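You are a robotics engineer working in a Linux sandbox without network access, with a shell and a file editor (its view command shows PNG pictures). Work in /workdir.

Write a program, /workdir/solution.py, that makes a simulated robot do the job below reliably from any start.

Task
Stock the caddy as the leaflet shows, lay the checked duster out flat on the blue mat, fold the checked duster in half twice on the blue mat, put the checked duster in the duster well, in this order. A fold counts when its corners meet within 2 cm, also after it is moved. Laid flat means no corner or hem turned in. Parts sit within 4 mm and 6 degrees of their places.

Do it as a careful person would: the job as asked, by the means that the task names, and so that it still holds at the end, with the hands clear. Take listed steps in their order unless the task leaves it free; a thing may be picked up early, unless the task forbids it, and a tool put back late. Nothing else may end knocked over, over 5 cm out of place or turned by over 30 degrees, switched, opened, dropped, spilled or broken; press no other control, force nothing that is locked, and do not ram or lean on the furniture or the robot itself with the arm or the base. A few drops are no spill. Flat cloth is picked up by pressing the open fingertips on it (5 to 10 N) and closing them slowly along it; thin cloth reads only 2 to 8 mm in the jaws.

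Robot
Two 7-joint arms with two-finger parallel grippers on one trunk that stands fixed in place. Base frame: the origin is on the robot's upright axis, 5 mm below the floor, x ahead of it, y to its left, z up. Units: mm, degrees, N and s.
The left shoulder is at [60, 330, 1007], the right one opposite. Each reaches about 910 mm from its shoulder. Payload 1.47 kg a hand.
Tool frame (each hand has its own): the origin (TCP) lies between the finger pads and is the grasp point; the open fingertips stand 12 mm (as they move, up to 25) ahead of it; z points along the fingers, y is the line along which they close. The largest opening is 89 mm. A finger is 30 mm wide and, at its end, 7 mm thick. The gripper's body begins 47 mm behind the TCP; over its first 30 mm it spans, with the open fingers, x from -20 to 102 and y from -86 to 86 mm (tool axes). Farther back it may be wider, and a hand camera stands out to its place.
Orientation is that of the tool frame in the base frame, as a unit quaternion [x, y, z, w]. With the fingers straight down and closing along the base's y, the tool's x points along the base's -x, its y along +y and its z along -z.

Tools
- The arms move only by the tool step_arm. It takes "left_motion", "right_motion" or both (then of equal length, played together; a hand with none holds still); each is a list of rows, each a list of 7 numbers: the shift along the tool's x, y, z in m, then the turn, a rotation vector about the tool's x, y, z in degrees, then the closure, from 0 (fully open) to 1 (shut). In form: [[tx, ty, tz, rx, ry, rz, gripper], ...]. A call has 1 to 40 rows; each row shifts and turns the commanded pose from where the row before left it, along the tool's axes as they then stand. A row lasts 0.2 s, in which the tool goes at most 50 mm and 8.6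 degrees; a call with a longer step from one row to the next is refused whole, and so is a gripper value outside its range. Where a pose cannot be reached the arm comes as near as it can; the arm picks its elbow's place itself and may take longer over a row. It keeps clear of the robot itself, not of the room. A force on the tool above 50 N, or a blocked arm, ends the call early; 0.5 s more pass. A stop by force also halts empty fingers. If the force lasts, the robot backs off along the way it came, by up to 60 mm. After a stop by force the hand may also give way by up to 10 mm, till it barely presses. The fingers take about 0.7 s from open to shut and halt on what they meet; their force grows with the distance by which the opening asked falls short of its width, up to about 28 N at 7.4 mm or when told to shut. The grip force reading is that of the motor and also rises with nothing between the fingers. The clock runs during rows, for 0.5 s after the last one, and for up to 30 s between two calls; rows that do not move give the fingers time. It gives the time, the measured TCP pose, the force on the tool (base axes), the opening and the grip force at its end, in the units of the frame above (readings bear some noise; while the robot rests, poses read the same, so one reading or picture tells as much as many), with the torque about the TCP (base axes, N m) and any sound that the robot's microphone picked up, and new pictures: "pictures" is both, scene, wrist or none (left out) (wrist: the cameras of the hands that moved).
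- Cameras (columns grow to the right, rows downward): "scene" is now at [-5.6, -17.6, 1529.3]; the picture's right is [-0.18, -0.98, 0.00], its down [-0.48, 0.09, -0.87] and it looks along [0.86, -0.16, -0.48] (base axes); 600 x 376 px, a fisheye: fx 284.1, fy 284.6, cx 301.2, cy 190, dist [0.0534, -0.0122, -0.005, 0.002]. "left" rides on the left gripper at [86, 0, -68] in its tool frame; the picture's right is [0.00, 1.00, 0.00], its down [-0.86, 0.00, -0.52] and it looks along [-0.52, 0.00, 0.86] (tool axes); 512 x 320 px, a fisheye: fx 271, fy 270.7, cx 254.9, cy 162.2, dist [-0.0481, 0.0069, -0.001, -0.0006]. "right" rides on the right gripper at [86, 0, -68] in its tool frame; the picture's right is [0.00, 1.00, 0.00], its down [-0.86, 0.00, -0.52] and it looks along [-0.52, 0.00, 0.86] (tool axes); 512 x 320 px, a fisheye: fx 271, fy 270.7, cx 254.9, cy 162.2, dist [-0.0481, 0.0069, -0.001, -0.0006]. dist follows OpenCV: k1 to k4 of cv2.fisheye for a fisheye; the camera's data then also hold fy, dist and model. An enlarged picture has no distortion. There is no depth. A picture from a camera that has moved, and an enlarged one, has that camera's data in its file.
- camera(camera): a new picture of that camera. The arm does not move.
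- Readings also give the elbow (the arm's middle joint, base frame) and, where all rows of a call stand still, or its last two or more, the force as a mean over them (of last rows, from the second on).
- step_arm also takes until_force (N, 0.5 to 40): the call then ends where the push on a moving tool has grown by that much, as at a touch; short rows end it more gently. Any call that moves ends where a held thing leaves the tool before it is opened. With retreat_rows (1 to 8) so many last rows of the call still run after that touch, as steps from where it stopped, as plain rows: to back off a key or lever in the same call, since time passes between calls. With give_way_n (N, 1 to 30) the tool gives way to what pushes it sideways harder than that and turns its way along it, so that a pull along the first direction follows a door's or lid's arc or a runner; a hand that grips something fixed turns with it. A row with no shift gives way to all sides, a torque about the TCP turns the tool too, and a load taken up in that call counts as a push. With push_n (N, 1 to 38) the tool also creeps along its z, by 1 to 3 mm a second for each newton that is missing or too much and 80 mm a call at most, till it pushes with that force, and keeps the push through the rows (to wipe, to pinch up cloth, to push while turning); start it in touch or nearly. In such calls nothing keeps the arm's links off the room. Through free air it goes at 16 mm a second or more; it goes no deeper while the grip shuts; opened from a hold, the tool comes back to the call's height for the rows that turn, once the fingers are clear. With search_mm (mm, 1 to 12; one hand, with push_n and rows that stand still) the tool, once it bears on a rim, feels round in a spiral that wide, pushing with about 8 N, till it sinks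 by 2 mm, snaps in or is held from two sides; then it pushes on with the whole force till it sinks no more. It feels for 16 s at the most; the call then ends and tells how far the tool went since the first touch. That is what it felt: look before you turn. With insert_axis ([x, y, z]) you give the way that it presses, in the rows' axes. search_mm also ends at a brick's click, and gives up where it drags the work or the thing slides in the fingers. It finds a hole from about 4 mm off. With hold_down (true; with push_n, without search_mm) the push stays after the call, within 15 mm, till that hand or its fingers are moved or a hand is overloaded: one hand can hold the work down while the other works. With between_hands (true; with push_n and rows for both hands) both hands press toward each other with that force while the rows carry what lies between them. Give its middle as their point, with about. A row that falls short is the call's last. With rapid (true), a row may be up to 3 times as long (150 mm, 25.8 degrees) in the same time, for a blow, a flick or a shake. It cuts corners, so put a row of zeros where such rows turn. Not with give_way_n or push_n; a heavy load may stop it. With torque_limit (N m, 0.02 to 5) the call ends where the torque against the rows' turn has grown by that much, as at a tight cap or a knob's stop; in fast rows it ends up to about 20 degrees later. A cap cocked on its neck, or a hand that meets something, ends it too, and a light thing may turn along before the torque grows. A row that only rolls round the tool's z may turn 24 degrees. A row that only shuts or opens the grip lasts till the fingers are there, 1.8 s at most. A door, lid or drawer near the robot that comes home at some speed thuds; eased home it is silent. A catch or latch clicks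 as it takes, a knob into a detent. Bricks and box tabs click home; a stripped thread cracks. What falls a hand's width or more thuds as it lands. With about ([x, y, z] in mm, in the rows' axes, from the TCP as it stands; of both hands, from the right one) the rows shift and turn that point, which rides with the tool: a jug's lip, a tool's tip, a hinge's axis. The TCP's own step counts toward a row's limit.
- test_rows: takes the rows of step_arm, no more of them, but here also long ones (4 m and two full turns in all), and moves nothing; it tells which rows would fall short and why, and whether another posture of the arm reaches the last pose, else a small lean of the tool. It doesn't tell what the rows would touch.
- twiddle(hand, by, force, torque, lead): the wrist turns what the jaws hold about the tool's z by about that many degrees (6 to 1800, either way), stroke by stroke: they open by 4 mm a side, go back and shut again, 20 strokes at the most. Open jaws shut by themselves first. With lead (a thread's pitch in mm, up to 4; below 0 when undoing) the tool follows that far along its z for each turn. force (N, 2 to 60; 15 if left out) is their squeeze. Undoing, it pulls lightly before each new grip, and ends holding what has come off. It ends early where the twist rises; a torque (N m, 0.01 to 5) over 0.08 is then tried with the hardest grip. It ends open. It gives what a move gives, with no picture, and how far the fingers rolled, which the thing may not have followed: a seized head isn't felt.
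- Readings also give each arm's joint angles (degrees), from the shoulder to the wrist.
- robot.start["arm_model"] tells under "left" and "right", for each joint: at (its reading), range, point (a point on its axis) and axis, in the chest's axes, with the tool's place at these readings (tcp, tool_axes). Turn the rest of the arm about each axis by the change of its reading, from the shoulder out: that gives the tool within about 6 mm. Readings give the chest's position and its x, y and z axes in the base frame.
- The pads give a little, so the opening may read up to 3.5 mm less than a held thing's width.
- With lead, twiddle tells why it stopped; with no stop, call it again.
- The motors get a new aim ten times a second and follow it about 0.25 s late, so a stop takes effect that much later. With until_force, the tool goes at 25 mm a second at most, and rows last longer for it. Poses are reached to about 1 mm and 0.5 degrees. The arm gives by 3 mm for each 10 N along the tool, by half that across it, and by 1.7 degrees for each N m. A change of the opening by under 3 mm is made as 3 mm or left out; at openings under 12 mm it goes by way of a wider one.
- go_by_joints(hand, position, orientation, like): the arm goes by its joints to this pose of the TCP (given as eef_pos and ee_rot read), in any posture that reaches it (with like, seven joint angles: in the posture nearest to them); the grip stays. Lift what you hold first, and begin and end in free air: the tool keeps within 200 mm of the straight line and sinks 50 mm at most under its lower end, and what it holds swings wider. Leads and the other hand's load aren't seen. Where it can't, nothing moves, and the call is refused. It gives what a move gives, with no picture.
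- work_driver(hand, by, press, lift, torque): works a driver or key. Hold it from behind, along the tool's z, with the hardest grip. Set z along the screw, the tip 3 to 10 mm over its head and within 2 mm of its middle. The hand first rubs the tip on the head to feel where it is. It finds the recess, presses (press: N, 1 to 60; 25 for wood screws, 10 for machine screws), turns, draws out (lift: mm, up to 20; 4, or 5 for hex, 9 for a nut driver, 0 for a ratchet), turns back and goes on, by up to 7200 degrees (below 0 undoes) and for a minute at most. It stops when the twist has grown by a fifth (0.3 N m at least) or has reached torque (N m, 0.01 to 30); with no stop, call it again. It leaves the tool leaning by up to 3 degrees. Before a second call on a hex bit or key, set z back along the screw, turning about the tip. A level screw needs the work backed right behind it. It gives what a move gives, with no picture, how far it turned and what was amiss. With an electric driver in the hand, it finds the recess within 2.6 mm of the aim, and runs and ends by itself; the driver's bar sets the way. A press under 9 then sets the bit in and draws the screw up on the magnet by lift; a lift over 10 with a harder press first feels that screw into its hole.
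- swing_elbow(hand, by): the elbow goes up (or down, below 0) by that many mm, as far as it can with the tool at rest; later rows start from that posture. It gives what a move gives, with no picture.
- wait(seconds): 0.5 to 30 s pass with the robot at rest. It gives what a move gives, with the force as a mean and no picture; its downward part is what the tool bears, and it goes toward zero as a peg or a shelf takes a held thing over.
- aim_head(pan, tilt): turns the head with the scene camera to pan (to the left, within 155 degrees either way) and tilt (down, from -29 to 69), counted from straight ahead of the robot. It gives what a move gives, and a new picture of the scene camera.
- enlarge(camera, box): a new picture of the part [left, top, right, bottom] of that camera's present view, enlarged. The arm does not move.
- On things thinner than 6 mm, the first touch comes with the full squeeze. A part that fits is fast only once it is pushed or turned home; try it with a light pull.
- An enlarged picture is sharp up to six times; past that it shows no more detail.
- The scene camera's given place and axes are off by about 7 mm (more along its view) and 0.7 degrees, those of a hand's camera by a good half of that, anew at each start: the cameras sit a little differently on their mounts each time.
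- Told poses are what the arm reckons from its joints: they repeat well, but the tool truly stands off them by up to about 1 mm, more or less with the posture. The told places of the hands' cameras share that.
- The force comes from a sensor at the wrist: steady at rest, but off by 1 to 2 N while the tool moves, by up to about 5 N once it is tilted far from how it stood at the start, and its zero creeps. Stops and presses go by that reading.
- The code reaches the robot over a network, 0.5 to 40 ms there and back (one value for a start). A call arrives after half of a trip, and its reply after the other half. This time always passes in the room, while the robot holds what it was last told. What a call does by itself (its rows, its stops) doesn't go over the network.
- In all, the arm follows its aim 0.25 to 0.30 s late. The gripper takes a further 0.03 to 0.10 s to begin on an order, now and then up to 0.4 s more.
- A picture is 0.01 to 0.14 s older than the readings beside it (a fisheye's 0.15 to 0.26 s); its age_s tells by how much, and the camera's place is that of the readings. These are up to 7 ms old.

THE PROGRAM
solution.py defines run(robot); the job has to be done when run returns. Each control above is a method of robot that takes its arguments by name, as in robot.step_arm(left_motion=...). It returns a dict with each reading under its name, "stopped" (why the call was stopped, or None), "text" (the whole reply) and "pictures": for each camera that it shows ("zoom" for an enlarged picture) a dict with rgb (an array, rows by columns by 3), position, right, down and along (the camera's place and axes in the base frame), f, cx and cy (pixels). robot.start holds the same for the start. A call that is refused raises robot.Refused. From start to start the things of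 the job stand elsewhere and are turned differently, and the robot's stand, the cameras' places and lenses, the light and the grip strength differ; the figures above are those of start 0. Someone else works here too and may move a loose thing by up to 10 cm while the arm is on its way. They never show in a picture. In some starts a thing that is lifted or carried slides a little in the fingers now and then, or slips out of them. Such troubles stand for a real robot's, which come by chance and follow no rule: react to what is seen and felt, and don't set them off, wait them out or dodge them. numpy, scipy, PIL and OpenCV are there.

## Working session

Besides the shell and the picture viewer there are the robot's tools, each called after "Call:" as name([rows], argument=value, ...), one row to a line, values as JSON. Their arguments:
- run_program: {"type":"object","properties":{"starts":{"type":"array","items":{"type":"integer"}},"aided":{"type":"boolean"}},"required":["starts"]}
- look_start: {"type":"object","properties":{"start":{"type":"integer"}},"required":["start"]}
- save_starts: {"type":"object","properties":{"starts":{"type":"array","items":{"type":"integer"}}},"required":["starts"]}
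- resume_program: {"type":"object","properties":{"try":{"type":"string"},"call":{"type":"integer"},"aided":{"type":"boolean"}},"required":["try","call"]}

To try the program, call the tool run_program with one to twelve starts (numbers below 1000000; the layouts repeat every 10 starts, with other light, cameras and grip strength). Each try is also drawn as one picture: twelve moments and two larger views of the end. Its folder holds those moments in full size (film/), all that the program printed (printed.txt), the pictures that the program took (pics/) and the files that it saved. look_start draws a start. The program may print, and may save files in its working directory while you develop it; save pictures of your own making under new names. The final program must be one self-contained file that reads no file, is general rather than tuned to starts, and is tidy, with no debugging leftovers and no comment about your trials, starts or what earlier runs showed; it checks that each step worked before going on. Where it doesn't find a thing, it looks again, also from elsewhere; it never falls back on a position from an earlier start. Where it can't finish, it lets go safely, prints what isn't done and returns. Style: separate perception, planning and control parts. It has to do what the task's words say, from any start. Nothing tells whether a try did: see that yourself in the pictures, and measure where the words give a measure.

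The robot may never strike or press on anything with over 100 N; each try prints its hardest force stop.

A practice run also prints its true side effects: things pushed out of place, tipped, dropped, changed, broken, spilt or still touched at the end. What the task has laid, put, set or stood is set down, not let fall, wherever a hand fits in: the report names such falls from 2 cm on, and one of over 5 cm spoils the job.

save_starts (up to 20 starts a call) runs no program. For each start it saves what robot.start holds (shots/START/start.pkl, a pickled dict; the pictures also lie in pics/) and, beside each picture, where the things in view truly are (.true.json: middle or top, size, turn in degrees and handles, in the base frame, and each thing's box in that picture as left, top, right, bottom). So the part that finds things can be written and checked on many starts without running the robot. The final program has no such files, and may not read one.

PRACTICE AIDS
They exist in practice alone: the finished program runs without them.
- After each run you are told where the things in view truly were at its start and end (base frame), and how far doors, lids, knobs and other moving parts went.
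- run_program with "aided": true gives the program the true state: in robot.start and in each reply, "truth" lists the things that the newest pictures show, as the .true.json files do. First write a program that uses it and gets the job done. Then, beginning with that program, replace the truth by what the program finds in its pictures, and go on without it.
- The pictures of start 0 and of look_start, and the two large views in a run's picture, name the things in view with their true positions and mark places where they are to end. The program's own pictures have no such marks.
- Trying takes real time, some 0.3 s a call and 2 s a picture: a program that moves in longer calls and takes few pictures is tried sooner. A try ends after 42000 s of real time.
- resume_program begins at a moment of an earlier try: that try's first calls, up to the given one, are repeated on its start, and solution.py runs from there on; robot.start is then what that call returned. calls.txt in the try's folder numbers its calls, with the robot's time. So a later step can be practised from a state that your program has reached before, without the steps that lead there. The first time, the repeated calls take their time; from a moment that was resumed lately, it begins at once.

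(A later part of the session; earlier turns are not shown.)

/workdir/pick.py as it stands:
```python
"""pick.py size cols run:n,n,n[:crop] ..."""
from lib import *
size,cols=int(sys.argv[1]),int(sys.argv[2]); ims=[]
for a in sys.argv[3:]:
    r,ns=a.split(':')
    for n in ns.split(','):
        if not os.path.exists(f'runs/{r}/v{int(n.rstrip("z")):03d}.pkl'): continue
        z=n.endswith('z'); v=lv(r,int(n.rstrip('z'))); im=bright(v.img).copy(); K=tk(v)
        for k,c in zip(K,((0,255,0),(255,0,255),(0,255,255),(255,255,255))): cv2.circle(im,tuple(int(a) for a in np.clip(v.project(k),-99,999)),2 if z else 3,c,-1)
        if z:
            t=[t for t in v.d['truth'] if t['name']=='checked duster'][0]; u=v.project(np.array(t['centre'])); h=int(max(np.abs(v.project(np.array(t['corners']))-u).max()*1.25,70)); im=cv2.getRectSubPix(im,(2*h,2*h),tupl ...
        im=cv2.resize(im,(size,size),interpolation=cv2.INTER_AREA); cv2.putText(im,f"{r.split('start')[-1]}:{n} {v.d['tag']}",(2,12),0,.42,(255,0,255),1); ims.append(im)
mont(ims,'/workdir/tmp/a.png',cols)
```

```bash
cd /workdir && cat src/p94_duster.py | sed -n 1,420p
```

```text
# ======================================================================================
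# The job: the duster
# ======================================================================================

TIP_DEPTH, DEEP_DEPTH, SPREADING_ROUNDS = 19, 28, 20
# The bluntness from which a corner's tip is taken to curl upward, and to be turned in.
CURLED_UP, TURNED_IN = 6, 17


class ClothHandler:
    """Looks at the duster, pinches it and lets it go."""

    def __init__(self, site):
        self.site, self.arms, self.mat = site, site.arms, site.mat
        self.ahead, self.left = site.mat.R[:, 0], site.mat.R[:, 1]
        sheet = self.look()
        self.warmth, foot = sheet.warmth, leaflet_foot(sheet.view, self.mat)
        self.leaflet = [box.placed(self.mat) for box in leaflet_boxes(foot)]
        self.relief = site.relief(self.leaflet)
        # Where its far left corner is to lie (in the mat's frame): as nearly between the arms as the mat allows.
        self.far_hem = min(115, foot - 40)
        self.left_hem = float(np.clip(100 - self.mat.p[1], 100, 215))
        DEV["D"] = self; log("foot", foot, self.far_hem, self.left_hem)  # DEV

    def outline_in(self, view, near=None):
        """The duster on the mat; near the table's front edge, with what juts out over it."""
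        if near is not None and self.mat.local(near)[0] < TABLE_EDGE + 30:
            frame = self.mat * Pose([TABLE_EDGE + 35, -4, 0])
            return Silhouette(view, frame, (90, MAT_SIZE[1] / 2 + 10), least_light=0.5, near=near)
        return Silhouette(view, self.mat * Pose([-6, -4, 0]), MAT_SIZE / 2 + [7, 10], near=near)

    def look(self, hands=HANDS):
        """The duster on the mat, seen from the head with these hands out of the way."""
        self.arms.park({hand: CLEAR_OF_MAT[hand] for hand in hands})
        DEV["tag"] = "s"  # DEV
        sheet = self.outline_in(self.site.cameras.look("scene", self.mat.p, 300))
        log_cloth(self, sheet)  # DEV
        return sheet

    def refind(self, view, tip, reach):
        found = self.outline_in(view, tip.p + 8 * tip.inward).refind(tip, reach)
        if found is None:
            raise Trouble("the duster has been moved")
        return found

    def approach(self, paths):
        """Moves these hands, while a hand that has nothing to do goes out of their way."""
        idle = {hand: CLEAR_OF_MAT[hand] for hand in HANDS if not self.arms.holds(hand)
                and norm(self.arms.pose(hand).p - CLEAR_OF_MAT[hand].p) > 10}
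        self.arms.travel({**idle, **paths}, settle=3)

    def view_from_above(self, hand, point, radius):
        self.arms.closure[hand] = 0.0
        self.approach({hand: peek_pose(hand, point)})
        DEV["tag"] = "peek"  # DEV
        return self.site.cameras.look(hand, point, radius)

    def peek(self, tip):
        """Finds a tip with the nearer hand's camera from straight above, where its height does not matter."""
        hand = min(HANDS, key=lambda side: abs(norm(tip.p - SHOULDERS[side]) - 650))
        return self.refind(self.view_from_above(hand, tip.p, 100), tip, 35)

    def hover(self, pinches):
        for hand, pinch in pinches.items():
            self.arms.closure[hand] = closure_for(pinch.opening)
        self.approach({hand: pinch.pose.shifted(160 * UP) for hand, pinch in pinches.items()})
        self.arms.move({hand: pinch.pose.shifted(PINCH_HOVER * UP) for hand, pinch in pinches.items()}, settle=3)

    def set_down(self, pinches):
        arms = self.arms
        for hand, pinch in pinches.items():
            arms.closure[hand] = closure_for(pinch.opening)
        arms.move({hand: [pinch.pose.shifted(rise * UP - pinch.shift) for rise in (35, 9)]
                   for hand, pinch in pinches.items()}, speed=90)
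        for hand in pinches:
            arms.touch(hand, arms.pose(hand).shifted(-25 * UP), 3, speed=12)

    def stroke(self, pinches, force, opening):
        """Sets the fingertips down and moves them along the cloth to this opening."""
        arms = self.arms
        self.set_down(pinches)
        arms.press_and_grip({hand: pinch.shift for hand, pinch in pinches.items()}, force, opening)
        forces = [arms.force(hand) for hand in pinches]  # DEV
        arms.firm_up(pinches)
        arms.lift(pinches, 14, 60)
        log("gather" if opening == 0 else "smooth", DEV["n"], [(h, self.mat.local(p.point)[:2], tool_coordinates(h, p.pose)[3:].round(), p.opening, arms.opening(h)) for h, p in pinches.items()], forces)  # DEV

    def gather(self, pinches):
        self.stroke(pinches, 7, 0)

    def take(self, pinches, reach=35):
        """Pinches tips one after the other, each where the hand's camera finds it."""
        self.hover(pinches)
        for hand, pinch in pinches.items():
            for deeper in (0, 4, 9, 16):
                DEV["tag"] = "hover"  # DEV
                view = self.site.cameras.look(hand, pinch.tip.p, 65 + reach)
                aimed = pinch.aimed_at(self.refind(view, pinch.tip, reach), deeper)
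                if any(arm_gap(aimed, Option(side, self.arms.pose(side), 0)) < -8 for side in HANDS if side != hand):
                    raise Trouble("the hands are in each other's way")
                self.gather({hand: aimed})
                if self.arms.opening(hand) > DOUBLED_CLOTH:
                    break
                self.arms.move({hand: aimed.pose.shifted(6 * UP)}, speed=60)
                self.arms.grip({hand: aimed.opening})
                self.arms.move({hand: pinch.pose.shifted(PINCH_HOVER * UP)}, speed=120, settle=3)
            else:
                raise Trouble("the duster could not be pinched")

    def rise(self, hands):
        self.arms.lift(hands, 30, 60)
        self.arms.lift(hands, 170, 200)

    def release(self, hands):
        self.arms.grip(dict.fromkeys(hands, RELEASE_OPENING))
        self.arms.play(self.arms.rows_along({hand: [self.arms.pose(hand) * Pose(-32 * UP)] for hand in hands}, 50))
        self.arms.lift(hands, 150, 200)

    def lay_down(self, paths, speed):
        """Follows the paths, lets go at their ends and rises."""
        self.arms.move(paths, speed=speed, loaded=True)
        log_truth(self, "down")  # DEV
        self.release(paths)

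    def carry(self, pinches, paths):
        """Pinches the cloth and lays it down along the paths."""
        self.hover(pinches)
        self.stroke(pinches, 5, 0)
        if not all(map(self.arms.holds, pinches)):
            raise Trouble("the fingers did not catch the duster")
        self.lay_down(paths, 90)

    def shove(self, points, motions, opening):
        """Presses open fingers on the cloth at these points, from left to right, and slides it through the motions."""
        crews = [[hand] for hand in HANDS] if len(points) == 2 else [HANDS]
        presses = choose([[press for hand in crew
                           for press in shoving_options(hand, point, self.left, opening, motions, self.relief)]
                          for crew, point in zip(crews, points)])
        self.hover(presses)
        self.set_down(presses)
        self.arms.wipe({hand: [motion * self.arms.pose(hand) for motion in motions] for hand in presses}, 3)
        log("slid", [(h, p.tilt, self.arms.force(h)) for h, p in presses.items()])  # DEV
        self.rise(presses)
        return self.look()

    def let_go(self):
        """Frees the hands: they back away from the table's edge, or trail what they hold onto the mat, and rise."""
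        arms = self.arms
        arms.aims.clear()
        for hand in HANDS:
            if np.all(self.mat.local(arms.pose(hand).p)[::2] < (TABLE_EDGE, 50)):
                arms.grip({hand: max(arms.opening(hand), 30)})
                arms.play(arms.rows_along({hand: [arms.pose(hand).shifted(-40 * self.ahead)]}, 50))
        self.raise_empty_hands()
        for hand, other in itertools.permutations(HANDS):
            if arms.holds(other) and not arms.holds(hand):
                arms.play(arms.rows_along({hand: [CLEAR_OF_MAT[hand]]}, 120))
        for _ in range(3):
            poses = {hand: arms.pose(hand) for hand in HANDS if arms.holds(hand)}
            if poses and not arms.play(arms.rows_along(plan_putting_back(poses, self.mat), 100)):
                self.release(poses)
        arms.grip(dict.fromkeys(HANDS, 30))
        self.raise_empty_hands()

    def raise_empty_hands(self):
        arms, level = self.arms, self.mat.p[2] + 180
        arms.lift([hand for hand in HANDS if not arms.holds(hand) and arms.pose(hand).p[2] < level], 170, 120)


class Spreader(ClothHandler):
    """Turns the heap into a flat square."""

    def spread(self, loose_side=180):
        """Lays the duster out flat and true; gives it and its corners. A heap is first taken at loose_side."""
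        setbacks = refusals = 0
        for attempt in range(SPREADING_ROUNDS):
            corners = None
            try:
                sheet = self.fetch()
                if sheet.lies_open():
                    sheet, corners = self.smooth_corners(sheet)
                    if corners and self.suits_folding(sheet, corners, refusals):
                        record(self, "FLAT", corners); log("FLAT")  # DEV
                        return sheet, corners
                    refusals += 1
                rank = setbacks // 2 + (refusals % 3 == 0 and bool(corners))
                pinches, yaws = self.take_hem(sheet, corners, rank) or self.draw_out(sheet, loose_side)
                self.lay_out(pinches, yaws, self.stretch(pinches, yaws))
                setbacks = 0
            except Trouble:
                setbacks += 1
                log("TROUBLE", traceback.format_exc().splitlines()[-1])  # DEV
                self.let_go()
                if setbacks == 7:
                    raise
            loose_side = 180 + 70 * np.sin(2 * attempt + 1)
        raise Trouble("the duster does not lie flat")

    def fetch(self):
        """Gives the duster on the mat, after bringing it back from the table's edge, the well or the way to it."""
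        for _ in range(3):
            sheet = self.look()
            if sheet.share > 0.12 and self.mat.local(sheet.middle)[1] < 190:
                depths = self.mat.local(sheet.outline)[:, 0]
                if np.sum(depths < TABLE_EDGE + 5) > 100 and depths.max() < self.far_hem - 25:
                    return self.shove(sheet.inner_points()[:1], [Pose(45 * self.ahead)], 80)
                return sheet
            self.arms.park(PARKED)
            frame = self.site.caddy * Pose([-30, -110, 5])
            sheet = Silhouette(self.site.cameras.look("scene", frame.p, 300), frame, (190, 220), 0.72 * self.warmth)
            self.carry(*plan_fetching(sheet.inner_points(), self.relief))
        raise Trouble("the duster does not come back onto the mat")

    def smooth_corners(self, sheet):
        """Measures the corners closely and smooths blunt ones; gives the sheet and, if all four show, the corners."""
        for tolerances in ((8, -np.inf, -np.inf, 8), (14,) * 4, (np.inf,) * 4):
            sheet = sheet if self.lies_square(sheet) else self.straighten(sheet)
            try:
                corners = [self.peek(corner) for corner in sheet.corners]
            except Trouble:
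                return sheet, None
            log("peek", DEV["n"], [(self.mat.local(t.p)[:2].round(), round(t.bluntness)) for t in corners]); DEV["quad"] = sheet; record(self, "PEEK", corners)  # DEV
            blunt = [corner for corner, tolerance in zip(corners, tolerances) if corner.bluntness > tolerance]
            if not blunt:
                return sheet, corners
            for corner in blunt:
                self.smooth(corner)
                self.pat(self.peek(corner))
            sheet = self.look()

    def smooth(self, corner):
        """Strokes a corner outward with opening fingers, if a hand can get there."""
        start = corner.p + 30 * corner.inward
        options = [option for hand in HANDS for option in smoothing_options(hand, start, -corner.inward, self.relief)]
        if options:
            strokes = choose([options])
            self.hover(strokes)
            self.stroke(strokes, 5, SMOOTHING_SPAN)
            self.arms.lift(strokes, 150, 200)

    def pat(self, corner):
        """Pushes a tip that stands up outward and presses it down, if a hand can get there."""
        options = [option for hand in HANDS for option in patting_options(hand, corner, self.relief)]
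        if options:
            (hand, pat), = choose([options]).items()
            self.hover({hand: pat})
            path = [pat.pose.shifted(rise * UP - back * pat.shift) for rise, back in ((35, 1), (9, 1), (8, 0))]
            self.arms.move({hand: path}, speed=60)
            self.arms.press([hand], 6)
            self.arms.lift([hand], 150, 200)

    def lies_square(self, sheet):
        """Whether an open cloth lies wholly on the mat, and along its sides."""
        return np.all(np.abs(self.mat.local(sheet.outline)[:, :2]) < MAT_SIZE / 2) and abs(sheet.skew()) < 12

    def straighten(self, sheet):
        goal = self.mat([self.far_hem - DUSTER_SIZE / 2 + 6, self.left_hem - DUSTER_SIZE / 2, 0])
        lead = sheet.middle + 70 * unit(goal - sheet.middle)
        return self.shove([lead], [displacement(sheet.middle, goal, -sheet.skew())], 80)

    def suits_folding(self, sheet, corners, leniency):
        """Whether the cloth lies flat and true, and has a far corner that will not gape once it is turned over."""
        log("misfit", fold_misfit(sheet.quad()), fold_misfit(np.array([c.apex for c in corners])), self.lies_square(sheet))  # DEV
        return (max(corner.bluntness for corner in corners) <= TURNED_IN + leniency / 2 and self.lies_square(sheet)
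                and fold_misfit(sheet.quad()) < 10 + 2 * leniency and sheet.share > 1 - leniency / 200
                and max(corner.bluntness for corner in corners[1:3]) > CURLED_UP - leniency ** 2)

    def draw_out(self, sheet, side):
        """Lifts the heap by its tip on this side and trails it across the mat; the left hand takes the trailing end."""
        pinches = choose([tip_options("right", sheet.extreme(toward(side)), DEEP_DEPTH, self.relief)])
        stations = [(pinches["right"].point + 180 * UP, pinches["right"].yaw),
                    *((self.mat([-60, y, z]), -30) for y, z in ((190, 390), (165, 340), (20, 150), (-60, 85)))]
        path = plan_route(pinches, {"right": stations}, self.relief)["right"]
        self.take(pinches, reach=60)
        self.arms.move({"right": path[:2]}, speed=180, settle=4)
        self.arms.move({"right": path[2:]}, speed=140)
        tail = self.look(["left"]).extreme(self.left)
        left = choose([tip_options("left", tail, DEEP_DEPTH, self.relief), [Option("right", path[-1], 0)]],
                      rises=(0, PINCH_HOVER, 160))["left"]
        self.take({"left": left}, reach=60)
        return {"left": left, **pinches}, {"left": -45, "right": 45}

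    def take_hem(self, sheet, corners, rank):
        """Pinches the two tips that most likely are the ends of a hem, or the pair of this rank after them, if any.

        Gives the pinches and how each is to be turned. Once all corners show, the blunter ones are taken.
        """
        if sheet.share < 0.42:
            return None
        if corners:
            pairs = [((a.bluntness + b.bluntness) / 30, (a, b)) for a, b in zip(corners, corners[1:] + corners[:1])]
        else:
            pairs = [(sheet.hem_likeness(a, b), (a, b)) for a, b in itertools.combinations(sheet.tips(), 2)
                     if norm(a.p - b.p) > 130]
        plans = []
        for merit, pair in sorted(pairs, key=lambda scored: -scored[0])[:5]:
            for tips in (dict(zip(HANDS, pair)), dict(zip(HANDS, pair[::-1]))):
                line = unit(tips["left"].p - tips["right"].p)
                face = np.sign(np.cross(line, sheet.middle - tips["right"].p)[2])
                goals = {hand: Tip(self.mat([self.far_hem, y, 0]), face * unit(-self.ahead + side * self.left))
                         for hand, y, side in (("left", self.left_hem, -1), ("right", self.left_hem - DUSTER_SIZE, 1))}
                if line @ self.left > -0.3:
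                    with contextlib.suppress(Trouble):
                        pinches = choose([tip_options(hand, tip, TIP_DEPTH if tip.trueness > 0.55 else DEEP_DEPTH,
                                                      self.relief, goals[hand]) for hand, tip in tips.items()],
                                         rises=(0, -PINCH_HOVER))
                        cost = sum(pinch.cost for pinch in pinches.values()) / 500 - 0.1 * line @ self.left
                        plans.append((merit - cost, pinches, goals))
                        log("   pair", [(self.mat.local(t.p)[:2].round(), t.trueness) for t in tips.values()], merit, cost)  # DEV
        if len(plans) <= rank:
            return None
        _, pinches, goals = sorted(plans, key=lambda plan: -plan[0])[rank]
        self.take(pinches, reach=50)
        return pinches, {hand: pinches[hand].yaw_for(goal.inward, goal.p) for hand, goal in goals.items()}

    def stretch(self, pinches, yaws):
        """Lifts the cloth and draws the hands apart until it is taut; gives the width between them."""
        held = np.array([self.arms.pose(hand)(pinches[hand].pose.local(pinches[hand].point)) for hand in HANDS])
        held[:, 2] = self.mat.p[2] + 110
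        slack = np.clip(norm(held[0] - held[1]), 130, 215)
        goals, stations = self.mat([(-80, 185, 310), (-80, 185 - slack, 310)]), {}
        for k, hand in enumerate(HANDS):
            yaw = tool_coordinates(hand, self.arms.pose(hand))[3]
            stations[hand] = [(wheeling(held, goals, share)[k], yaw + share * (yaws[hand] - yaw))
                              for share in (0.1, 0.3, 0.5, 0.75, 1)]
        paths = plan_route(pinches, stations, self.relief)
        self.arms.move(paths, speed=160, loaded=True)
        self.arms.touch("right", paths["right"][-1].shifted((slack - 420) * self.left), 2.5)
        width = norm(self.arms.pose("left")([0, 0, 25]) - self.arms.pose("right")([0, 0, 25]))
        log("width", width, self.arms.force("right"), [self.arms.opening(h) for h in HANDS])  # DEV
        if min(map(self.arms.opening, HANDS)) < 1:
            raise Trouble("the duster slipped out of the fingers")
        return width

    def lay_out(self, pinches, yaws, width):
        """Lets the cloth hang in front of the table and draws it over the edge onto the mat."""
        inset = norm(pinches["left"].point - pinches["left"].tip.p) / np.sqrt(2)
        end = self.far_hem - inset - np.interp(width, (285, 335), (0, 45))
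        left = min(max(self.left_hem - inset, width - 205), 195)
        stations = {hand: [(self.mat([x, left + offset, z]), yaws[hand])
                           for x, z in ((-250, 295), (-250, 200), (-150, 90), (end - 40, 22), (end, 4))]
                    for hand, offset in (("left", 0), ("right", 4 - width))}
        self.lay_down(plan_route(pinches, stations, self.relief), 140)


class Folder(Spreader):
    """Folds the duster: takes its near hem over the table's edge, turns it over and lays that hem on the other one."""

    def swivel(self, sheet, width, way=1):
        """Slides cloth of this width to the mat's front with a quarter turn to the left (1) or the right (-1)."""
        quad, goal = sheet.quad(), self.mat([width / 2 - 180, np.clip(-self.mat.p[1], 0, 95), 0])
        middle, spin, room = quad.mean(0), 90 * way - sheet.skew(), MAT_SIZE / 2 + 5 - norm(quad[2] - quad[0]) / 2
        pivot = self.mat([*np.clip(self.mat.local(goal)[:2], -room, room), 0])
        stations = ((pivot, spin / 20), (pivot, spin / 2), (pivot, spin * 0.9), (goal, spin))
        return self.shove([middle], [displacement(middle, *station) for station in stations], 80)

    def push_over_edge(self, sheet, layers):
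        """Slides the cloth until its near hem juts out over the table's edge; gives the head's view and the corners."""
        right, left = self.peek(sheet.corners[0]).p, self.peek(sheet.corners[3]).p
        middle, along = (right + left) / 2, unit(left - right)
        side = min(self.mat.local(middle)[1], 170 - norm(left - right) / 2)
        goal = self.mat([TABLE_EDGE - OVERHANGS[layers], side, 0])
        motion, inward = displacement(middle, goal, heading(self.left) - heading(along)), np.cross(along, UP)
        if layers == 1:
            slid = self.shove([left + 60 * inward - 50 * along, right + 60 * inward + 50 * along], [motion], 60)
        else:
            slid = self.shove([middle + 75 * inward], [motion], 80)
        DEV["F"] = dict(K0=self.mat.local(true_corners()), n0=DEV["n"], rigid=self.mat.local(motion(np.array([left, right])))) if DEV["truth"] else {}  # DEV
        return slid.view, [self.peek(Tip(motion(corner.p), motion.R @ corner.inward)) for corner in sheet.corners]

    def scoop(self, hand, corner, layers):
        """Raises the lower finger under a jutting corner and shuts the upper one on it; gives the fingertips' place."""
        arms = self.arms
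        grip = vec(SCOOP_X, self.mat.local(corner.p)[1] - OUTWARD[hand] * SCOOP_DEPTHS[layers], 0)
        path = functools.partial(side_paths, self.relief, {hand: grip})
        arms.closure[hand] = closure_for(SCOOP_OPENING)
        self.approach(path([(-10, 30, 170, 0)], SCOOP_OPENING))
        # Cloth that reads too thick is tried anew, but a stiff loop at the end of a crease stays that thick.
        for excess in (2.5, 8):
            arms.move(path(SCOOPING, SCOOP_OPENING), speed=70, settle=0)
            joints(self, "low"); wrists(self, "under", hands=[hand])  # DEV
            arms.move(path(RAISING, SCOOP_OPENING), speed=30, settle=1)
            wrists(self, "scooped", hands=[hand])  # DEV
            arms.move_and_grip(path([(0, 3, 2, 0)], 36), 36, 30)
            arms.move_and_grip(path([(0, 0, 3, 0)]), 0, 12)
            arms.firm_up([hand])
            wrists(self, "shut", hands=[hand]); DEV["F"]["op"] = [arms.opening(h) for h in HANDS]  # DEV
            if -0.4 < arms.opening(hand) - LAYER * layers < excess:
                return grip
            arms.move_and_grip(path([(-3, 5, 0, 0)], 36), 36, 30)
            arms.move_and_grip(path([(-32, 45, 20, 0)], SCOOP_OPENING), SCOOP_OPENING, 50)
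        raise Trouble("the fingers did not catch the hem")

    def take_corners(self, sheet, layers, hands):
        """Grips the near corners by their faces; gives the head's view and the corners from before, and the grips."""
        for _ in range(3):
            if not sheet.has_layers(layers):
                break
            try:
                view, corners = self.push_over_edge(sheet, layers)
                return view, corners, {hand: self.scoop(hand, corners[k], layers) for hand, k in zip(hands, (3, 0))}
            except Trouble:
                log("TROUBLE", traceback.format_exc().splitlines()[-1])  # DEV
                self.let_go()
                sheet = self.fetch()
        raise Trouble("the duster's corners could not be taken")

    def fold(self, sheet, layers, weights):
        """Folds the near half of the cloth onto the far half; weights tell how much the left and right side matter."""
        arms, mat, relief = self.arms, self.mat, self.relief
        before, (right, far_right, far_left, left), grips = self.take_corners(sheet, layers, HANDS)
        held, free = mat.local([left.apex, right.apex]), mat.local([far_left.apex, far_right.apex])
        arms.move(side_paths(relief, grips, PULLING), speed=80, loaded=True)
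        joints(self, "pulled"); DEV["tag"] = "pulled"  # DEV
        after = self.site.cameras.look("scene", mat.p, 300)
        pulled = mat.local([follow_corner(corner, before, after, mat.R @ PULLED) for corner in (far_left, far_right)])
        spin = heading(pulled[0] - pulled[1]) - heading(free[0] - free[1])
        pull = displacement(free.mean(0), pulled.mean(0) + CREEP, spin)
```

```bash
cd /workdir && cat src/p94_duster.py | sed -n 420,510p; cat src/p96_run.py; cat src/dev.py; cat exp/f5.py; cat build.sh mk.sh res.sh
```

```text
        pull = displacement(free.mean(0), pulled.mean(0) + CREEP, spin)
        motion = pull * best_fold(held, free, weights)
        places = {hand: motion(grip) for hand, grip in grips.items()}
        DEV["F"].update(tips=[mat.local(arms.pose(h)([0, 0, 25])) for h in HANDS], held=held, free=free, pulled=pulled, grips=grips, places=places, aimed=motion(held), K1=mat.local(true_corners()), n1=DEV["n"]) if DEV["truth"] else None  # DEV
        arms.move(plan_turning_over(relief, grips, places), speed=75, loaded=True)
        wrists(self, "down"); joints(self, "down"); log_truth(self, "down"); DEV["F"].update(K2=mat.local(true_corners()), tips2=[mat.local(arms.pose(h)([0, 0, 25])) for h in HANDS]) if DEV["truth"] else None  # DEV
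        if min(map(arms.opening, HANDS)) < 0.7:
            raise Trouble("the duster slipped out of the fingers")
        arms.move_and_grip(side_paths(relief, places, WITHDRAWING[:1], SIDE_RELEASE), SIDE_RELEASE, 20)
        arms.move(side_paths(relief, places, WITHDRAWING[1:2], SIDE_RELEASE), speed=60, settle=0)
        arms.move(side_paths(relief, places, WITHDRAWING[2:], SIDE_RELEASE), settle=0)
        return self.look()

    def press_crease(self, sheet):
        """Presses both ends of the near side down, so that no loop stands there."""
        right, _, _, left = sheet.quad()
        along = unit(left - right)
        points = np.array([left - 48 * along, right + 48 * along]) + 10 * np.cross(along, UP)
        presses = choose([pinch_options(hand, point, along, 60, self.relief) for hand, point in zip(HANDS, points)])
        self.hover(presses)
        self.arms.move({hand: press.pose.shifted(22 * UP) for hand, press in presses.items()}, speed=90)
        self.arms.press(HANDS, 6, rows=16)
        self.rise(HANDS)
        return self.look()

    def corners_meet(self, square):
        """Whether no corner juts out of the stack, and the fingertips feel all its layers within 2 cm of its point."""
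        corner, heights = self.peek(square.corners[3]), []
        self.arms.closure["left"] = 1.0
        self.approach({"left": probing_pose("left", corner, 45).shifted(60 * UP)})
        for depth in (45, 17):
            pose = probing_pose("left", corner, depth)
            self.arms.move({"left": [pose.shifted(rise * UP) for rise in (35, 12)]}, speed=90, settle=1)
            self.arms.press(["left"], 5)
            heights.append(self.arms.pose("left").p[2])
            self.arms.lift(["left"], 30, 60)
        self.arms.lift(["left"], 150, 200)
        DEV["probes"] = heights; DEV["v1"] = self.mat.local(corner.p); log("CHECK", heights[1] - heights[0], round(corner.bluntness), round(corner.lopsidedness))  # DEV
        return max(corner.bluntness, abs(corner.lopsidedness)) < 13 and heights[1] > heights[0] - LAYER / 2

    def fold_twice(self, sheet, corners):
        """Leaves a square with the duster's four corners at the near left.

        The far corner that curls up the more ends on top, where it is turned over and curls toward the others.
        """
        left_on_top = corners[2].bluntness > min(corners[1].bluntness - 2, CURLED_UP + 4)
        strip = self.fold(sheet, 1, (1, 1))
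        record(self, "F1", strip); log("LEFT ON TOP", left_on_top)  # DEV
        if not strip.has_layers(2):
            raise Trouble("the first fold went wrong")
        strip = self.swivel(self.press_crease(strip), DUSTER_SIZE, 1 if left_on_top else -1)
        record(self, "TURNED", strip)  # DEV
        square = self.fold(strip, 2, (1, 0.2) if left_on_top else (0.2, 1))
        record(self, "F2", square)  # DEV
        if not square.has_layers(4):
            raise Trouble("the second fold went wrong")
        for _ in range(1 if left_on_top else 2):
            square = self.swivel(square, DUSTER_SIZE / 2)
        if not self.corners_meet(square):
            raise Trouble("the duster's corners do not meet")
        return self.look()


class Stower(Folder):
    """Stows the folded duster."""

    def find_caddy(self):
        """Looks where the caddy stands by now."""
        self.arms.park(PARKED)
        self.site.follow_caddy(self.site.cameras.look("scene", self.site.caddy([-60, TILE_PLACES[0], 20]), 280))
        self.relief = self.site.relief(self.leaflet)

    def stow(self, square):
        """Takes the four corners together over the table's edge, and trails the cloth behind them into the well."""
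        record(self, "PROBED", square)  # DEV
        self.find_caddy()
        arms, caddy = self.arms, self.site.caddy
        grips = self.take_corners(square, 4, ["left"])[2]
        arms.move(side_paths(self.relief, grips, [(5, 0, 35, 0)]), speed=70, settle=0)
        path = plan_stowing(arms.pose("left"), caddy, self.relief)["left"]
        arms.move({"left": path}, speed=80, loaded=True)
        log_truth(self, "down")  # DEV
        # The finger that stands on the top layer keeps its place while the jaws open.
        arms.move_and_grip({"left": [path[-1].shifted(RELEASE_OPENING / 2 * caddy.R[:, 0])]}, RELEASE_OPENING, 12)
        self.release(["left"])
        square = Silhouette(self.view_from_above("left", caddy.p, 150), caddy, (WELL_SIZE / 2,) * 2)
        record(self, "WELL", square)  # DEV
        if not square.has_layers(4):
            raise Trouble("the duster does not lie folded in the well")


# ======================================================================================
# The job: all of it
# ======================================================================================

STEPS = ("stocking the caddy", "laying the duster out flat", "folding it twice", "putting it in the well")
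DUSTER_TRIES = 4


class Job:
    """Takes the steps in their order, and keeps the list of those that are not done."""

    def __init__(self, robot):
        self.site, self.to_do, self.handler = Site(robot), STEPS, None
        DEV["site"] = self.site  # DEV

    def work(self):
        self.site.survey()
        self.stock_caddy()
        log("STOCKED")  # DEV
        self.tidy_duster()
        # The parts are looked over once more, as the duster has passed close by them.
        self.to_do = STEPS[:1]
        self.stock_caddy()

    def stock_caddy(self):
        stocker = self.handler = Stocker(self.site)
        stocker.stock()
        if stocker.missing():
            raise Trouble("not in place: " + ", ".join(part.name for part in stocker.missing()))

    def tidy_duster(self):
        """Whatever goes wrong with the duster, it is laid out anew."""
        duster = self.handler = Stower(self.site)
        for attempt in range(DUSTER_TRIES):
            try:
                self.to_do = STEPS[1:]
                sheet, corners = duster.spread(-45 if attempt else 180)
                self.to_do = STEPS[2:]
                square = duster.fold_twice(sheet, corners)
                self.to_do = STEPS[3:]
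                return duster.stow(square)
            except Trouble:
                log("TROUBLE!", traceback.format_exc().splitlines()[-1])  # DEV
                if attempt == DUSTER_TRIES - 1:
                    raise
                duster.let_go()

    def clear_hands(self, after_mishap):
        if after_mishap and self.handler:
            self.handler.let_go()
        self.site.arms.closure.update(dict.fromkeys(HANDS, 0.0))
        self.site.arms.park(PARKED)


def run(robot):
    job, mishap = Job(robot), False
    try:
        job.work()
    except Exception as trouble:
        log(traceback.format_exc())  # DEV
        mishap = True
        print(f"Not done: {', '.join(job.to_do)} ({trouble}).")
    with contextlib.suppress(Trouble, robot.Refused):
        job.clear_hands(mishap)


# ---------------- DEV ONLY ----------------
import pickle, builtins, time, traceback, os
np.set_printoptions(precision=1, suppress=True, linewidth=200)
DEV = dict(truth={}, time=0.0, calls=0, n=0, log=None, all=[])
def _f(a):
    if isinstance(a, (float, np.floating)): return f"{a:.2f}"
    if isinstance(a, Pose): return f"<{a.p} yaw {a.yaw:.1f} z {a.R[:,2].round(2).tolist()}>"
    if isinstance(a, (list, tuple)): return "[" + " ".join(_f(x) for x in a) + "]"
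    if isinstance(a, dict): return "{" + " ".join(f"{k}:{_f(x)}" for k, x in a.items()) + "}"
    return str(a)
def log(*a):
    if DEV["log"] is None: return builtins.print(*map(_f, a)) if DEV.get("echo") else None
    builtins.print(f"c{DEV['calls']} t{DEV['time']:.0f}", *map(_f, a), file=DEV["log"], flush=True)
class Spy:
    def __init__(self, robot):
        self.robot, self.start, self.Refused = robot, robot.start, robot.Refused
        DEV["log"] = open("log.txt", "w"); self.note(robot.start)
    def note(self, r):
        DEV["time"] = r.get("time", DEV["time"])
        if "left_elbow" in r:
            with open("states.pkl", "ab") as f: pickle.dump(dict(call=DEV["calls"], **{k: v for k, v in r.items() if k.startswith(("left_", "right_"))}), f)
        if r.get("pictures") and r.get("truth"):
            DEV["all"] = r["truth"]
            for t in r["truth"]: DEV["truth"][t["name"]] = t
    def __getattr__(self, name):
        def call(**kw):
            r = getattr(self.robot, name)(**kw); DEV["calls"] += 1; self.note(r); return r
        return call
def keep_view(name, picture, view, cams):
    DEV["n"] += 1; view.number = DEV["n"]
    site = DEV.get("site")
    fr = {k: (f.p, f.R) for k, f in (("caddy", site.caddy), ("mat", site.mat)) if f is not None} if site else {}
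    pic = dict(picture); pic["rgb"] = cv2.imencode(".png", picture["rgb"])[1]
    pickle.dump(dict(name=name, picture=pic, mount=cams.mounts[name], mounts=cams.mounts, white=cams.whites[name], truth=DEV["all"], call=DEV["calls"], tag=DEV.get("tag"),
                     hands={h: (cams.arms.pose(h).p, cams.arms.pose(h).R, cams.arms.opening(h)) for h in HANDS}, **fr), open(f"v{DEV['n']:03d}.pkl", "wb"))
def true_frame(name):
    t = DEV["truth"].get(name)
    return t and Pose(t["top"], turn_z(t["yaw"] + 90))
def off_truth(frame, name):
    t = true_frame(name)
    return None if t is None else np.r_[frame.p - t.p, wrap(frame.yaw - t.yaw)]
def true_corners():
    t = DEV["truth"].get("checked duster")
    return None if t is None else np.array(t["own_corners"])
def guarded(main):
    def run(robot):
        try: main(Spy(robot))
        except Exception as e:
            log(traceback.format_exc()); builtins.print("EXC", repr(e)[:200])
    return run
def cloth_truth(mat):
    t = DEV["truth"].get("checked duster")
    return "" if t is None else str(mat.local(true_corners()).round().astype(int).tolist()).replace(" ", "") + f" open {t['lies_open']} top {int(t['top_z'] - mat.p[2])}"
def log_cloth(D, sheet):
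    log("LOOK", sheet.view.number, f"share {sheet.share:.2f}", sheet.sides().round().astype(int), f"rag {sheet.raggedness():.0f}", "|", cloth_truth(D.mat))
def log_truth(D, tag):
    if not DEV["truth"]: return
    DEV["tag"] = tag; v = D.site.cameras.look("scene", D.mat.p if norm(D.arms.pose("left").p - D.site.caddy.p) > 150 else D.site.caddy.p, 300)
    log("  ", tag, v.number, cloth_truth(D.mat))
def spread_of(tag):
    K = true_corners(); d = norm(K[:, None] - K); M = DEV["site"].mat; L = M.local(K)
    if tag == "F1":
        o = np.argsort(L[:, 1]); log("RESULT F1", (L[o[0]] - L[o[1]]).round(), (L[o[2]] - L[o[3]]).round(), round(d[o[0], o[1]]), round(d[o[2], o[3]]))
    else: log("RESULT", tag, round(d.max()), str((L - at_height(L.mean(0), L[:, 2].min())).round().astype(int).tolist()).replace(" ", ""))
def part_error(part, pose, full=False):
    T = [t for t in DEV["all"] if t["name"].split()[-1] == part.name.split()[-1]]
    if pose is None or not T: return "-"
    t = min(T, key=lambda t: norm(pose.p - t["centre"])); tilt = np.degrees(np.arccos(np.clip(pose.R[2, 2], -1, 1)))
    if full: return f"{pose.p - t['centre']} yaw {wrap(pose.yaw - t['yaw'] + 90, 180):.1f} tilt {tilt:.0f}/{t['tilt']}"
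    return f"{norm(pose.p - t['centre']):.1f}" + (f"(t{tilt:.0f}/{t['tilt']})" if abs(tilt - t["tilt"]) > 3 else "")
def record(D, tag, what):
    if not DEV["truth"]: return
    rec = dict(tag=tag, call=DEV["calls"], F=DEV.get("F"), V={k: DEV.get(k) for k in ("how", "v1", "v2")})
    if tag in ("pinched", "first"):
        log_truth(D, tag); rec.update(points={h: D.mat.local(p.point) for h, p in what.items()}, tilt={h: p.tilt for h, p in what.items()}, op={h: D.arms.opening(h) for h in what})
    elif tag in ("FLAT", "PEEK"): rec.update(seen=D.mat.local([c.p for c in what]), blunt=[c.bluntness for c in what], quad=D.mat.local([c.p for c in DEV["quad"].corners]), qn=DEV["quad"].view.number)
    elif what is None: rec.update(at=D.mat.local(DEV["at"]))
    else: rec.update(seen=D.mat.local([c.p for c in what.corners]), share=what.share, rag=what.raggedness(), probes=DEV.get("probes"))
    K = D.mat.local(true_corners()); t = DEV["truth"]["checked duster"]; rec.update(K=K, n=DEV["n"], open=t["lies_open"], top=t["top_z"] - D.mat.p[2])
    d = norm(K[:, None] - K)
    if tag in ("F1", "TURNED", "F2", "READY", "WELL", "PROBED", "WPROBED"): log("RESULT", tag, np.sort(d, 1)[:, 1].max().round() if tag in ("F1", "TURNED") else d.max().round(), cloth_truth(D.mat) if tag == "WELL" else "")
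    with open("rec.pkl", "ab") as f: pickle.dump(rec, f)
def joints(D, tag): log("J", tag, [np.round(D.arms.state[f"{h}_joint angles"]).astype(int).tolist() for h in HANDS])
def wrists(D, tag, r=60, hands=HANDS):
    DEV["tag"] = tag; v = [D.site.cameras.look(h, D.arms.pose(h)([0, 0, 25]), r).number for h in hands] if tag in DEV.get("shots", ()) else None
    log("  ", tag, v, cloth_truth(D.mat) if v else "", [D.mat.local(D.arms.pose(h)([0, 0, 25])) for h in HANDS], [D.arms.opening(h) for h in HANDS], [D.arms.force(h) for h in HANDS])
_run = run
def main(robot):
    DEV["shots"] = ("shut",); _run(robot); log("DONE")
run = guarded(main)
#!/bin/bash
# build.sh exp/NAME.py -> dev build with that run(); build.sh final -> stripped build
cd /workdir
if [ "$1" = final ]; then cat src/p[0-9]*.py | grep -v '# DEV' > solution.py
else cat src/p[0-9]*.py src/dev.py "$@" > solution.py; fi
python3 -m py_compile solution.py && wc -l solution.py
#!/bin/bash
# mk.sh LIB 'python line(s)': resume build
cd /workdir; cat > exp/g4.py <<F
def main(robot):
    site = resume_site(robot); site.parts = {p: p.seat(site.caddy) for p in PARTS}; D = Stower(site); A = D.arms; M = D.mat
    $2
run = guarded(main)
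F
./build.sh tmp/site.py $1 exp/g4.py >/dev/null
#!/bin/bash
for d in /workdir/runs/$1*; do echo -n "${d##*start}: "; grep -E "RESULT|TROUBLE|STOPPED|FLAT|STILL|STOCKED|DONE|Error|CHECK" $d/log.txt | sed -E 's/<run_path>.Trouble: //; s/^c([0-9]+) t[0-9]+ (FLAT|STOCKED|DONE)/\2@\1/; s/^c[0-9]+ t[0-9]+ RESULT ([A-Z0-9]+) ([0-9]+).*/\1=\2/; s/ t[0-9]+ +/ /; s/TURNED/T/; s/READY/R/; s/PROBED/P/; s/TROUBLE/!/; s/STOPPED: stopped in row [0-9]+/STOP/' | cut -c1-56 | tr '\n' ' '; echo; done
```

```bash
cd /workdir && ls runs/120_start199 | head; cut -c1-260 runs/120_start199/printed.txt | tail -60
```

```text
calls.txt
film
film.png
log.txt
pics
printed.txt
rec.pkl
solution.py
states.pkl
v001.pkl
```

```bash
cd /workdir; cut -c1-230 runs/120_start199/log.txt | tail -62
```

```text
c1442 t2920 J low [[11 30 4 129 93 50 -64] [-24 35 24 128 72 45 -63]]
c1442 t2920    under None  [[-224.6  123.5    3.7] [-219.1  -73.1  -11.9]] [1.60 84.80] [[ 0.9  1.4 -0.8] [-1.8 -0.5  1. ]]
c1443 t2922    scooped None  [[-224.6  123.5    3.6] [-224.5  -71.4   29.2]] [1.60 84.80] [[ 0.9  1.5 -0.5] [-1.5 -0.7  0.7]]
c1446 t2927    shut [289] [[63,141,19],[56,-130,9],[-224,-128,23],[-218,143,17]] open 0.95 top 24 [[-224.6  123.5    3.6] [-223.7 -101.1    4. ]] [1.60 2.00] [[ 0.8  1.2 -0.5] [-1.6 -0.5  2.9]]
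c1447 t2929 J pulled [[13 9 7 146 95 48 -24] [-25 14 18 140 60 62 -23]]
c1448 t2929 follow 0.99
c1448 t2929 follow 0.99
c1449 t2935    down None  [[-28.7 108.5  15.3] [ -43.7 -112.3   14.7]] [1.60 2.00] [[ 0.4  1.4 -0.6] [-1.6 -0.6  1.1]]
c1449 t2935 J down [[12 52 -3 85 76 58 141] [-8 58 4 75 55 72 140]]
c1450 t2935    down 291 [[-32,137,16],[-37,-134,3],[-44,-140,34],[-35,128,29]] open 0.49 top 35
c1455 t2946 LOOK 292 share 0.52 [145 290 142 294] rag 8 | [[-33,137,16],[-37,-134,4],[-39,-143,3],[-28,130,13]] open 0.48 top 16
c1455 t2946 RESULT F1 10.00 
c1455 t2946 LEFT ON TOP True
c1463 t2962 LOOK 293 share 0.52 [146 293 144 291] rag 6 | [[-32,142,16],[-39,-131,4],[-42,-141,3],[-27,135,12]] open 0.48 top 16
c1468 t2978 slid [[right 0.00 [-0.4 -0.7  3.2]]]
c1472 t2986 LOOK 294 share 0.52 [300 139 291 146] rag 6 | [[-180,131,16],[92,138,3],[102,135,3],[-174,136,13]] open 0.49 top 16
c1472 t2986 RESULT TURNED 10.00 
c1473 t2989    off left [486.7 -52.2 851.6 -41.8  14.9 -13.3] 4.15 0.61 219.98 [29.60 17.80 12.10 122.20 -8.20 20.30 6.10] []
c1481 t3004 slid [[right 0.00 [-1.  -0.6  2.3]]]
c1485 t3010 LOOK 297 share 0.48 [279 138 269 147] rag 6 | [[-225,131,14],[50,145,3],[60,142,3],[-218,135,12]] open 0.49 top 14
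c1492 t3026    off right [434.8  13.1 851.6  42.5  14.8  13.5] 3.17 0.24 284.15 [-0.40 10.40 41.00 136.50 -20.00 16.60 14.90] []
c1495 t3035 J low [[14 33 11 127 113 40 -70] [-37 15 11 77 -3 89 -26]]
c1495 t3035    under None  [[-219.2   69.8  -10.3] [-213.1 -510.5  340.8]] [84.80 88.80] [[ 0.7  1.3 -0.3] [-1.4 -0.2  0.8]]
c1496 t3037    scooped None  [[-224.    68.7   28.8] [-213.1 -510.5  340.8]] [84.80 88.80] [[ 0.7  1.1 -0.7] [-1.3 -0.2  0.9]]
c1499 t3042    shut [302] [[-214,124,26],[50,145,3],[60,142,3],[-208,131,30]] open 0.49 top 30 [[-223.5   97.9    3. ] [-213.1 -510.5  340.8]] [8.40 88.80] [[ 0.8  1.2 -0.7] [-1.4 -0.3  0.8]]
c1502 t3049 J low [[14 33 11 126 113 40 -70] [-37 15 11 77 -3 89 -26]]
c1502 t3049    under None  [[-218.9   69.7  -11.3] [-213.2 -510.5  340.9]] [84.80 88.80] [[-0.7  0.7  0. ] [-0.9 -0.2  0.9]]
c1503 t3051    scooped None  [[-224.1   69.2   28.5] [-213.1 -510.5  340.8]] [84.80 88.80] [[ 0.5  1.  -1.1] [-0.9 -0.1  0.9]]
c1506 t3056    shut [303] [[-214,123,25],[50,145,3],[60,143,3],[-209,130,29]] open 0.49 top 29 [[-224.    98.     3.7] [-213.1 -510.5  340.8]] [8.00 88.80] [[ 0.8  1.1 -0.8] [-0.9 -0.3  1. ]]
c1508 t3063 J low [[11 31 9 127 94 47 -63] [-13 39 33 126 87 33 -65]]
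c1508 t3063    under None  [[-224.    97.9    3.8] [-219.7   56.   -11.5]] [8.00 84.80] [[ 0.4  1.3 -0.5] [-1.5 -0.7  0.8]]
c1509 t3066    scooped None  [[-223.9   98.     3.8] [-224.    55.1   29.1]] [8.00 84.80] [[ 0.8  1.2 -0.6] [-1.2 -0.8  1. ]]
c1512 t3071 firmed [[2.40 28.00]]
c1513 t3071    shut [304] [[-214,123,25],[50,145,3],[60,143,3],[-209,130,29]] open 0.49 top 29 [[-224.    97.9    3.8] [-223.8   27.7    3.3]] [8.00 2.40] [[ 0.5  0.9 -0.6] [-1.3 -0.5  1.4]]
c1514 t3074 J pulled [[12 11 13 143 98 45 -24] [-16 15 31 141 77 50 -22]]
c1515 t3074 follow 0.99
c1515 t3074 follow 0.99
c1516 t3080    down None  [[-29.5  95.5  15.1] [-25.1  27.   15.3]] [8.00 2.40] [[ 0.3  1.5 -1.2] [-1.7 -0.8  1.2]]
c1516 t3080 J down [[11 53 0 85 75 56 142] [2 60 10 73 57 61 147]]
c1517 t3080    down 306 [[-40,125,31],[-51,138,4],[-42,136,2],[-34,20,6]] open 0.24 top 37
c1522 t3091 LOOK 307 share 0.27 [164 157 124 152] rag 6 | [[-35,127,3],[-51,138,5],[-41,136,1],[-34,19,6]] open 0.25 top 33
c1522 t3091 RESULT F2 120.00 
c1527 t3104 slid [[right 0.00 [-0.7 -0.5  2.9]]]
c1531 t3110 LOOK 308 share 0.27 [161 147 150 140] rag 5 | [[-165,134,1],[-181,118,4],[-178,127,1],[-65,114,6]] open 0.26 top 29
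c1532 t3115    off right [479.1  23.7 851.6  40.2  15.3  12.9] 3.24 0.44 244.24 [0.70 18.40 38.30 126.60 -29.50 20.80 21.70] []
c1534 t3119    off left [560.3  10.5 819.9  -1.5   0.    0. ] 3.72 0.34 118.95 [25.40 33.20 8.60 96.90 -6.10 50.70 34.80] []
c1541 t3130 CHECK 0.50 10 2
c1543 t3133 LOOK 310 share 0.27 [161 146 151 142] rag 6 | [[-162,138,1],[-179,118,4],[-177,128,2],[-64,114,6]] open 0.26 top 29
c1543 t3133 RESULT PROBED 115.00 
c1545 t3135 caddy [ 0.4  0.  -0. ] 0.13 0.94
c1554 t3154 slid [[right 0.00 [-0.7 -0.5  3.3]]]
c1558 t3161 LOOK 314 share 0.23 [137 148 126 143] rag 2 | [[-216,138,-3],[-226,118,-15],[-227,128,-7],[-115,128,6]] open 0.25 top 24
c1565 t3176    off right [427.3  18.6 851.6  43.5  14.5  13.8] 4.88 0.49 285.86 [-8.90 10.70 50.90 136.70 -22.50 17.80 16.90] []
c1568 t3184 J low [[12 34 15 126 114 38 -71] [-44 16 20 76 -5 89 -25]]
c1568 t3184    under None  [[-220.1   62.7  -11.7] [-212.1 -510.4  340.4]] [84.80 88.80] [[ 0.3  1.  -1. ] [-1.3 -0.7  1. ]]
c1569 t3186    scooped None  [[-224.3   62.2   28.9] [-212.1 -510.4  340.4]] [84.80 88.80] [[ 0.6  0.8 -1.1] [-1.3 -0.6  1. ]]
c1572 t3191    shut [319] [[-209,137,17],[-226,113,18],[-223,126,25],[-116,127,6]] open 0.25 top 30 [[-223.6   90.7    2.7] [-212.1 -510.4  340.4]] [4.40 88.80] [[0.  0.7 1.3] [-1.3 -0.6  1. ]]
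c1575 t3200    down 320 [[81,476,73],[69,493,54],[67,490,70],[93,380,33]] open 0.22 top 81
c1581 t3209 RESULT WELL 121.00 [[122,475,17],[107,499,19],[116,494,27],[97,378,22]] open 0.26 top 43
c1583 t3212 caddy [ 0.4  0.  -0. ] 0.12 0.95
c1583 t3212 STOCK 322 [-1.  -0.6 -0.1  0.2] blue:0.84S/0.9 pink:0.89S/0.6 yellow:0.89S/0.6 white:0.99S/0.9 wood:0.85S/1.7 red:0.87S/1.3
c1584 t3214 DONE
```

```bash
cd /workdir && python3 pick.py 380 4 120_start199:297,298,302,303,304,305,306,307 >/dev/null 2>&1; ls -la tmp/a.png
```

```text
-rw-r--r-- 1 agent agent 1456787 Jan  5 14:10 tmp/a.png
```

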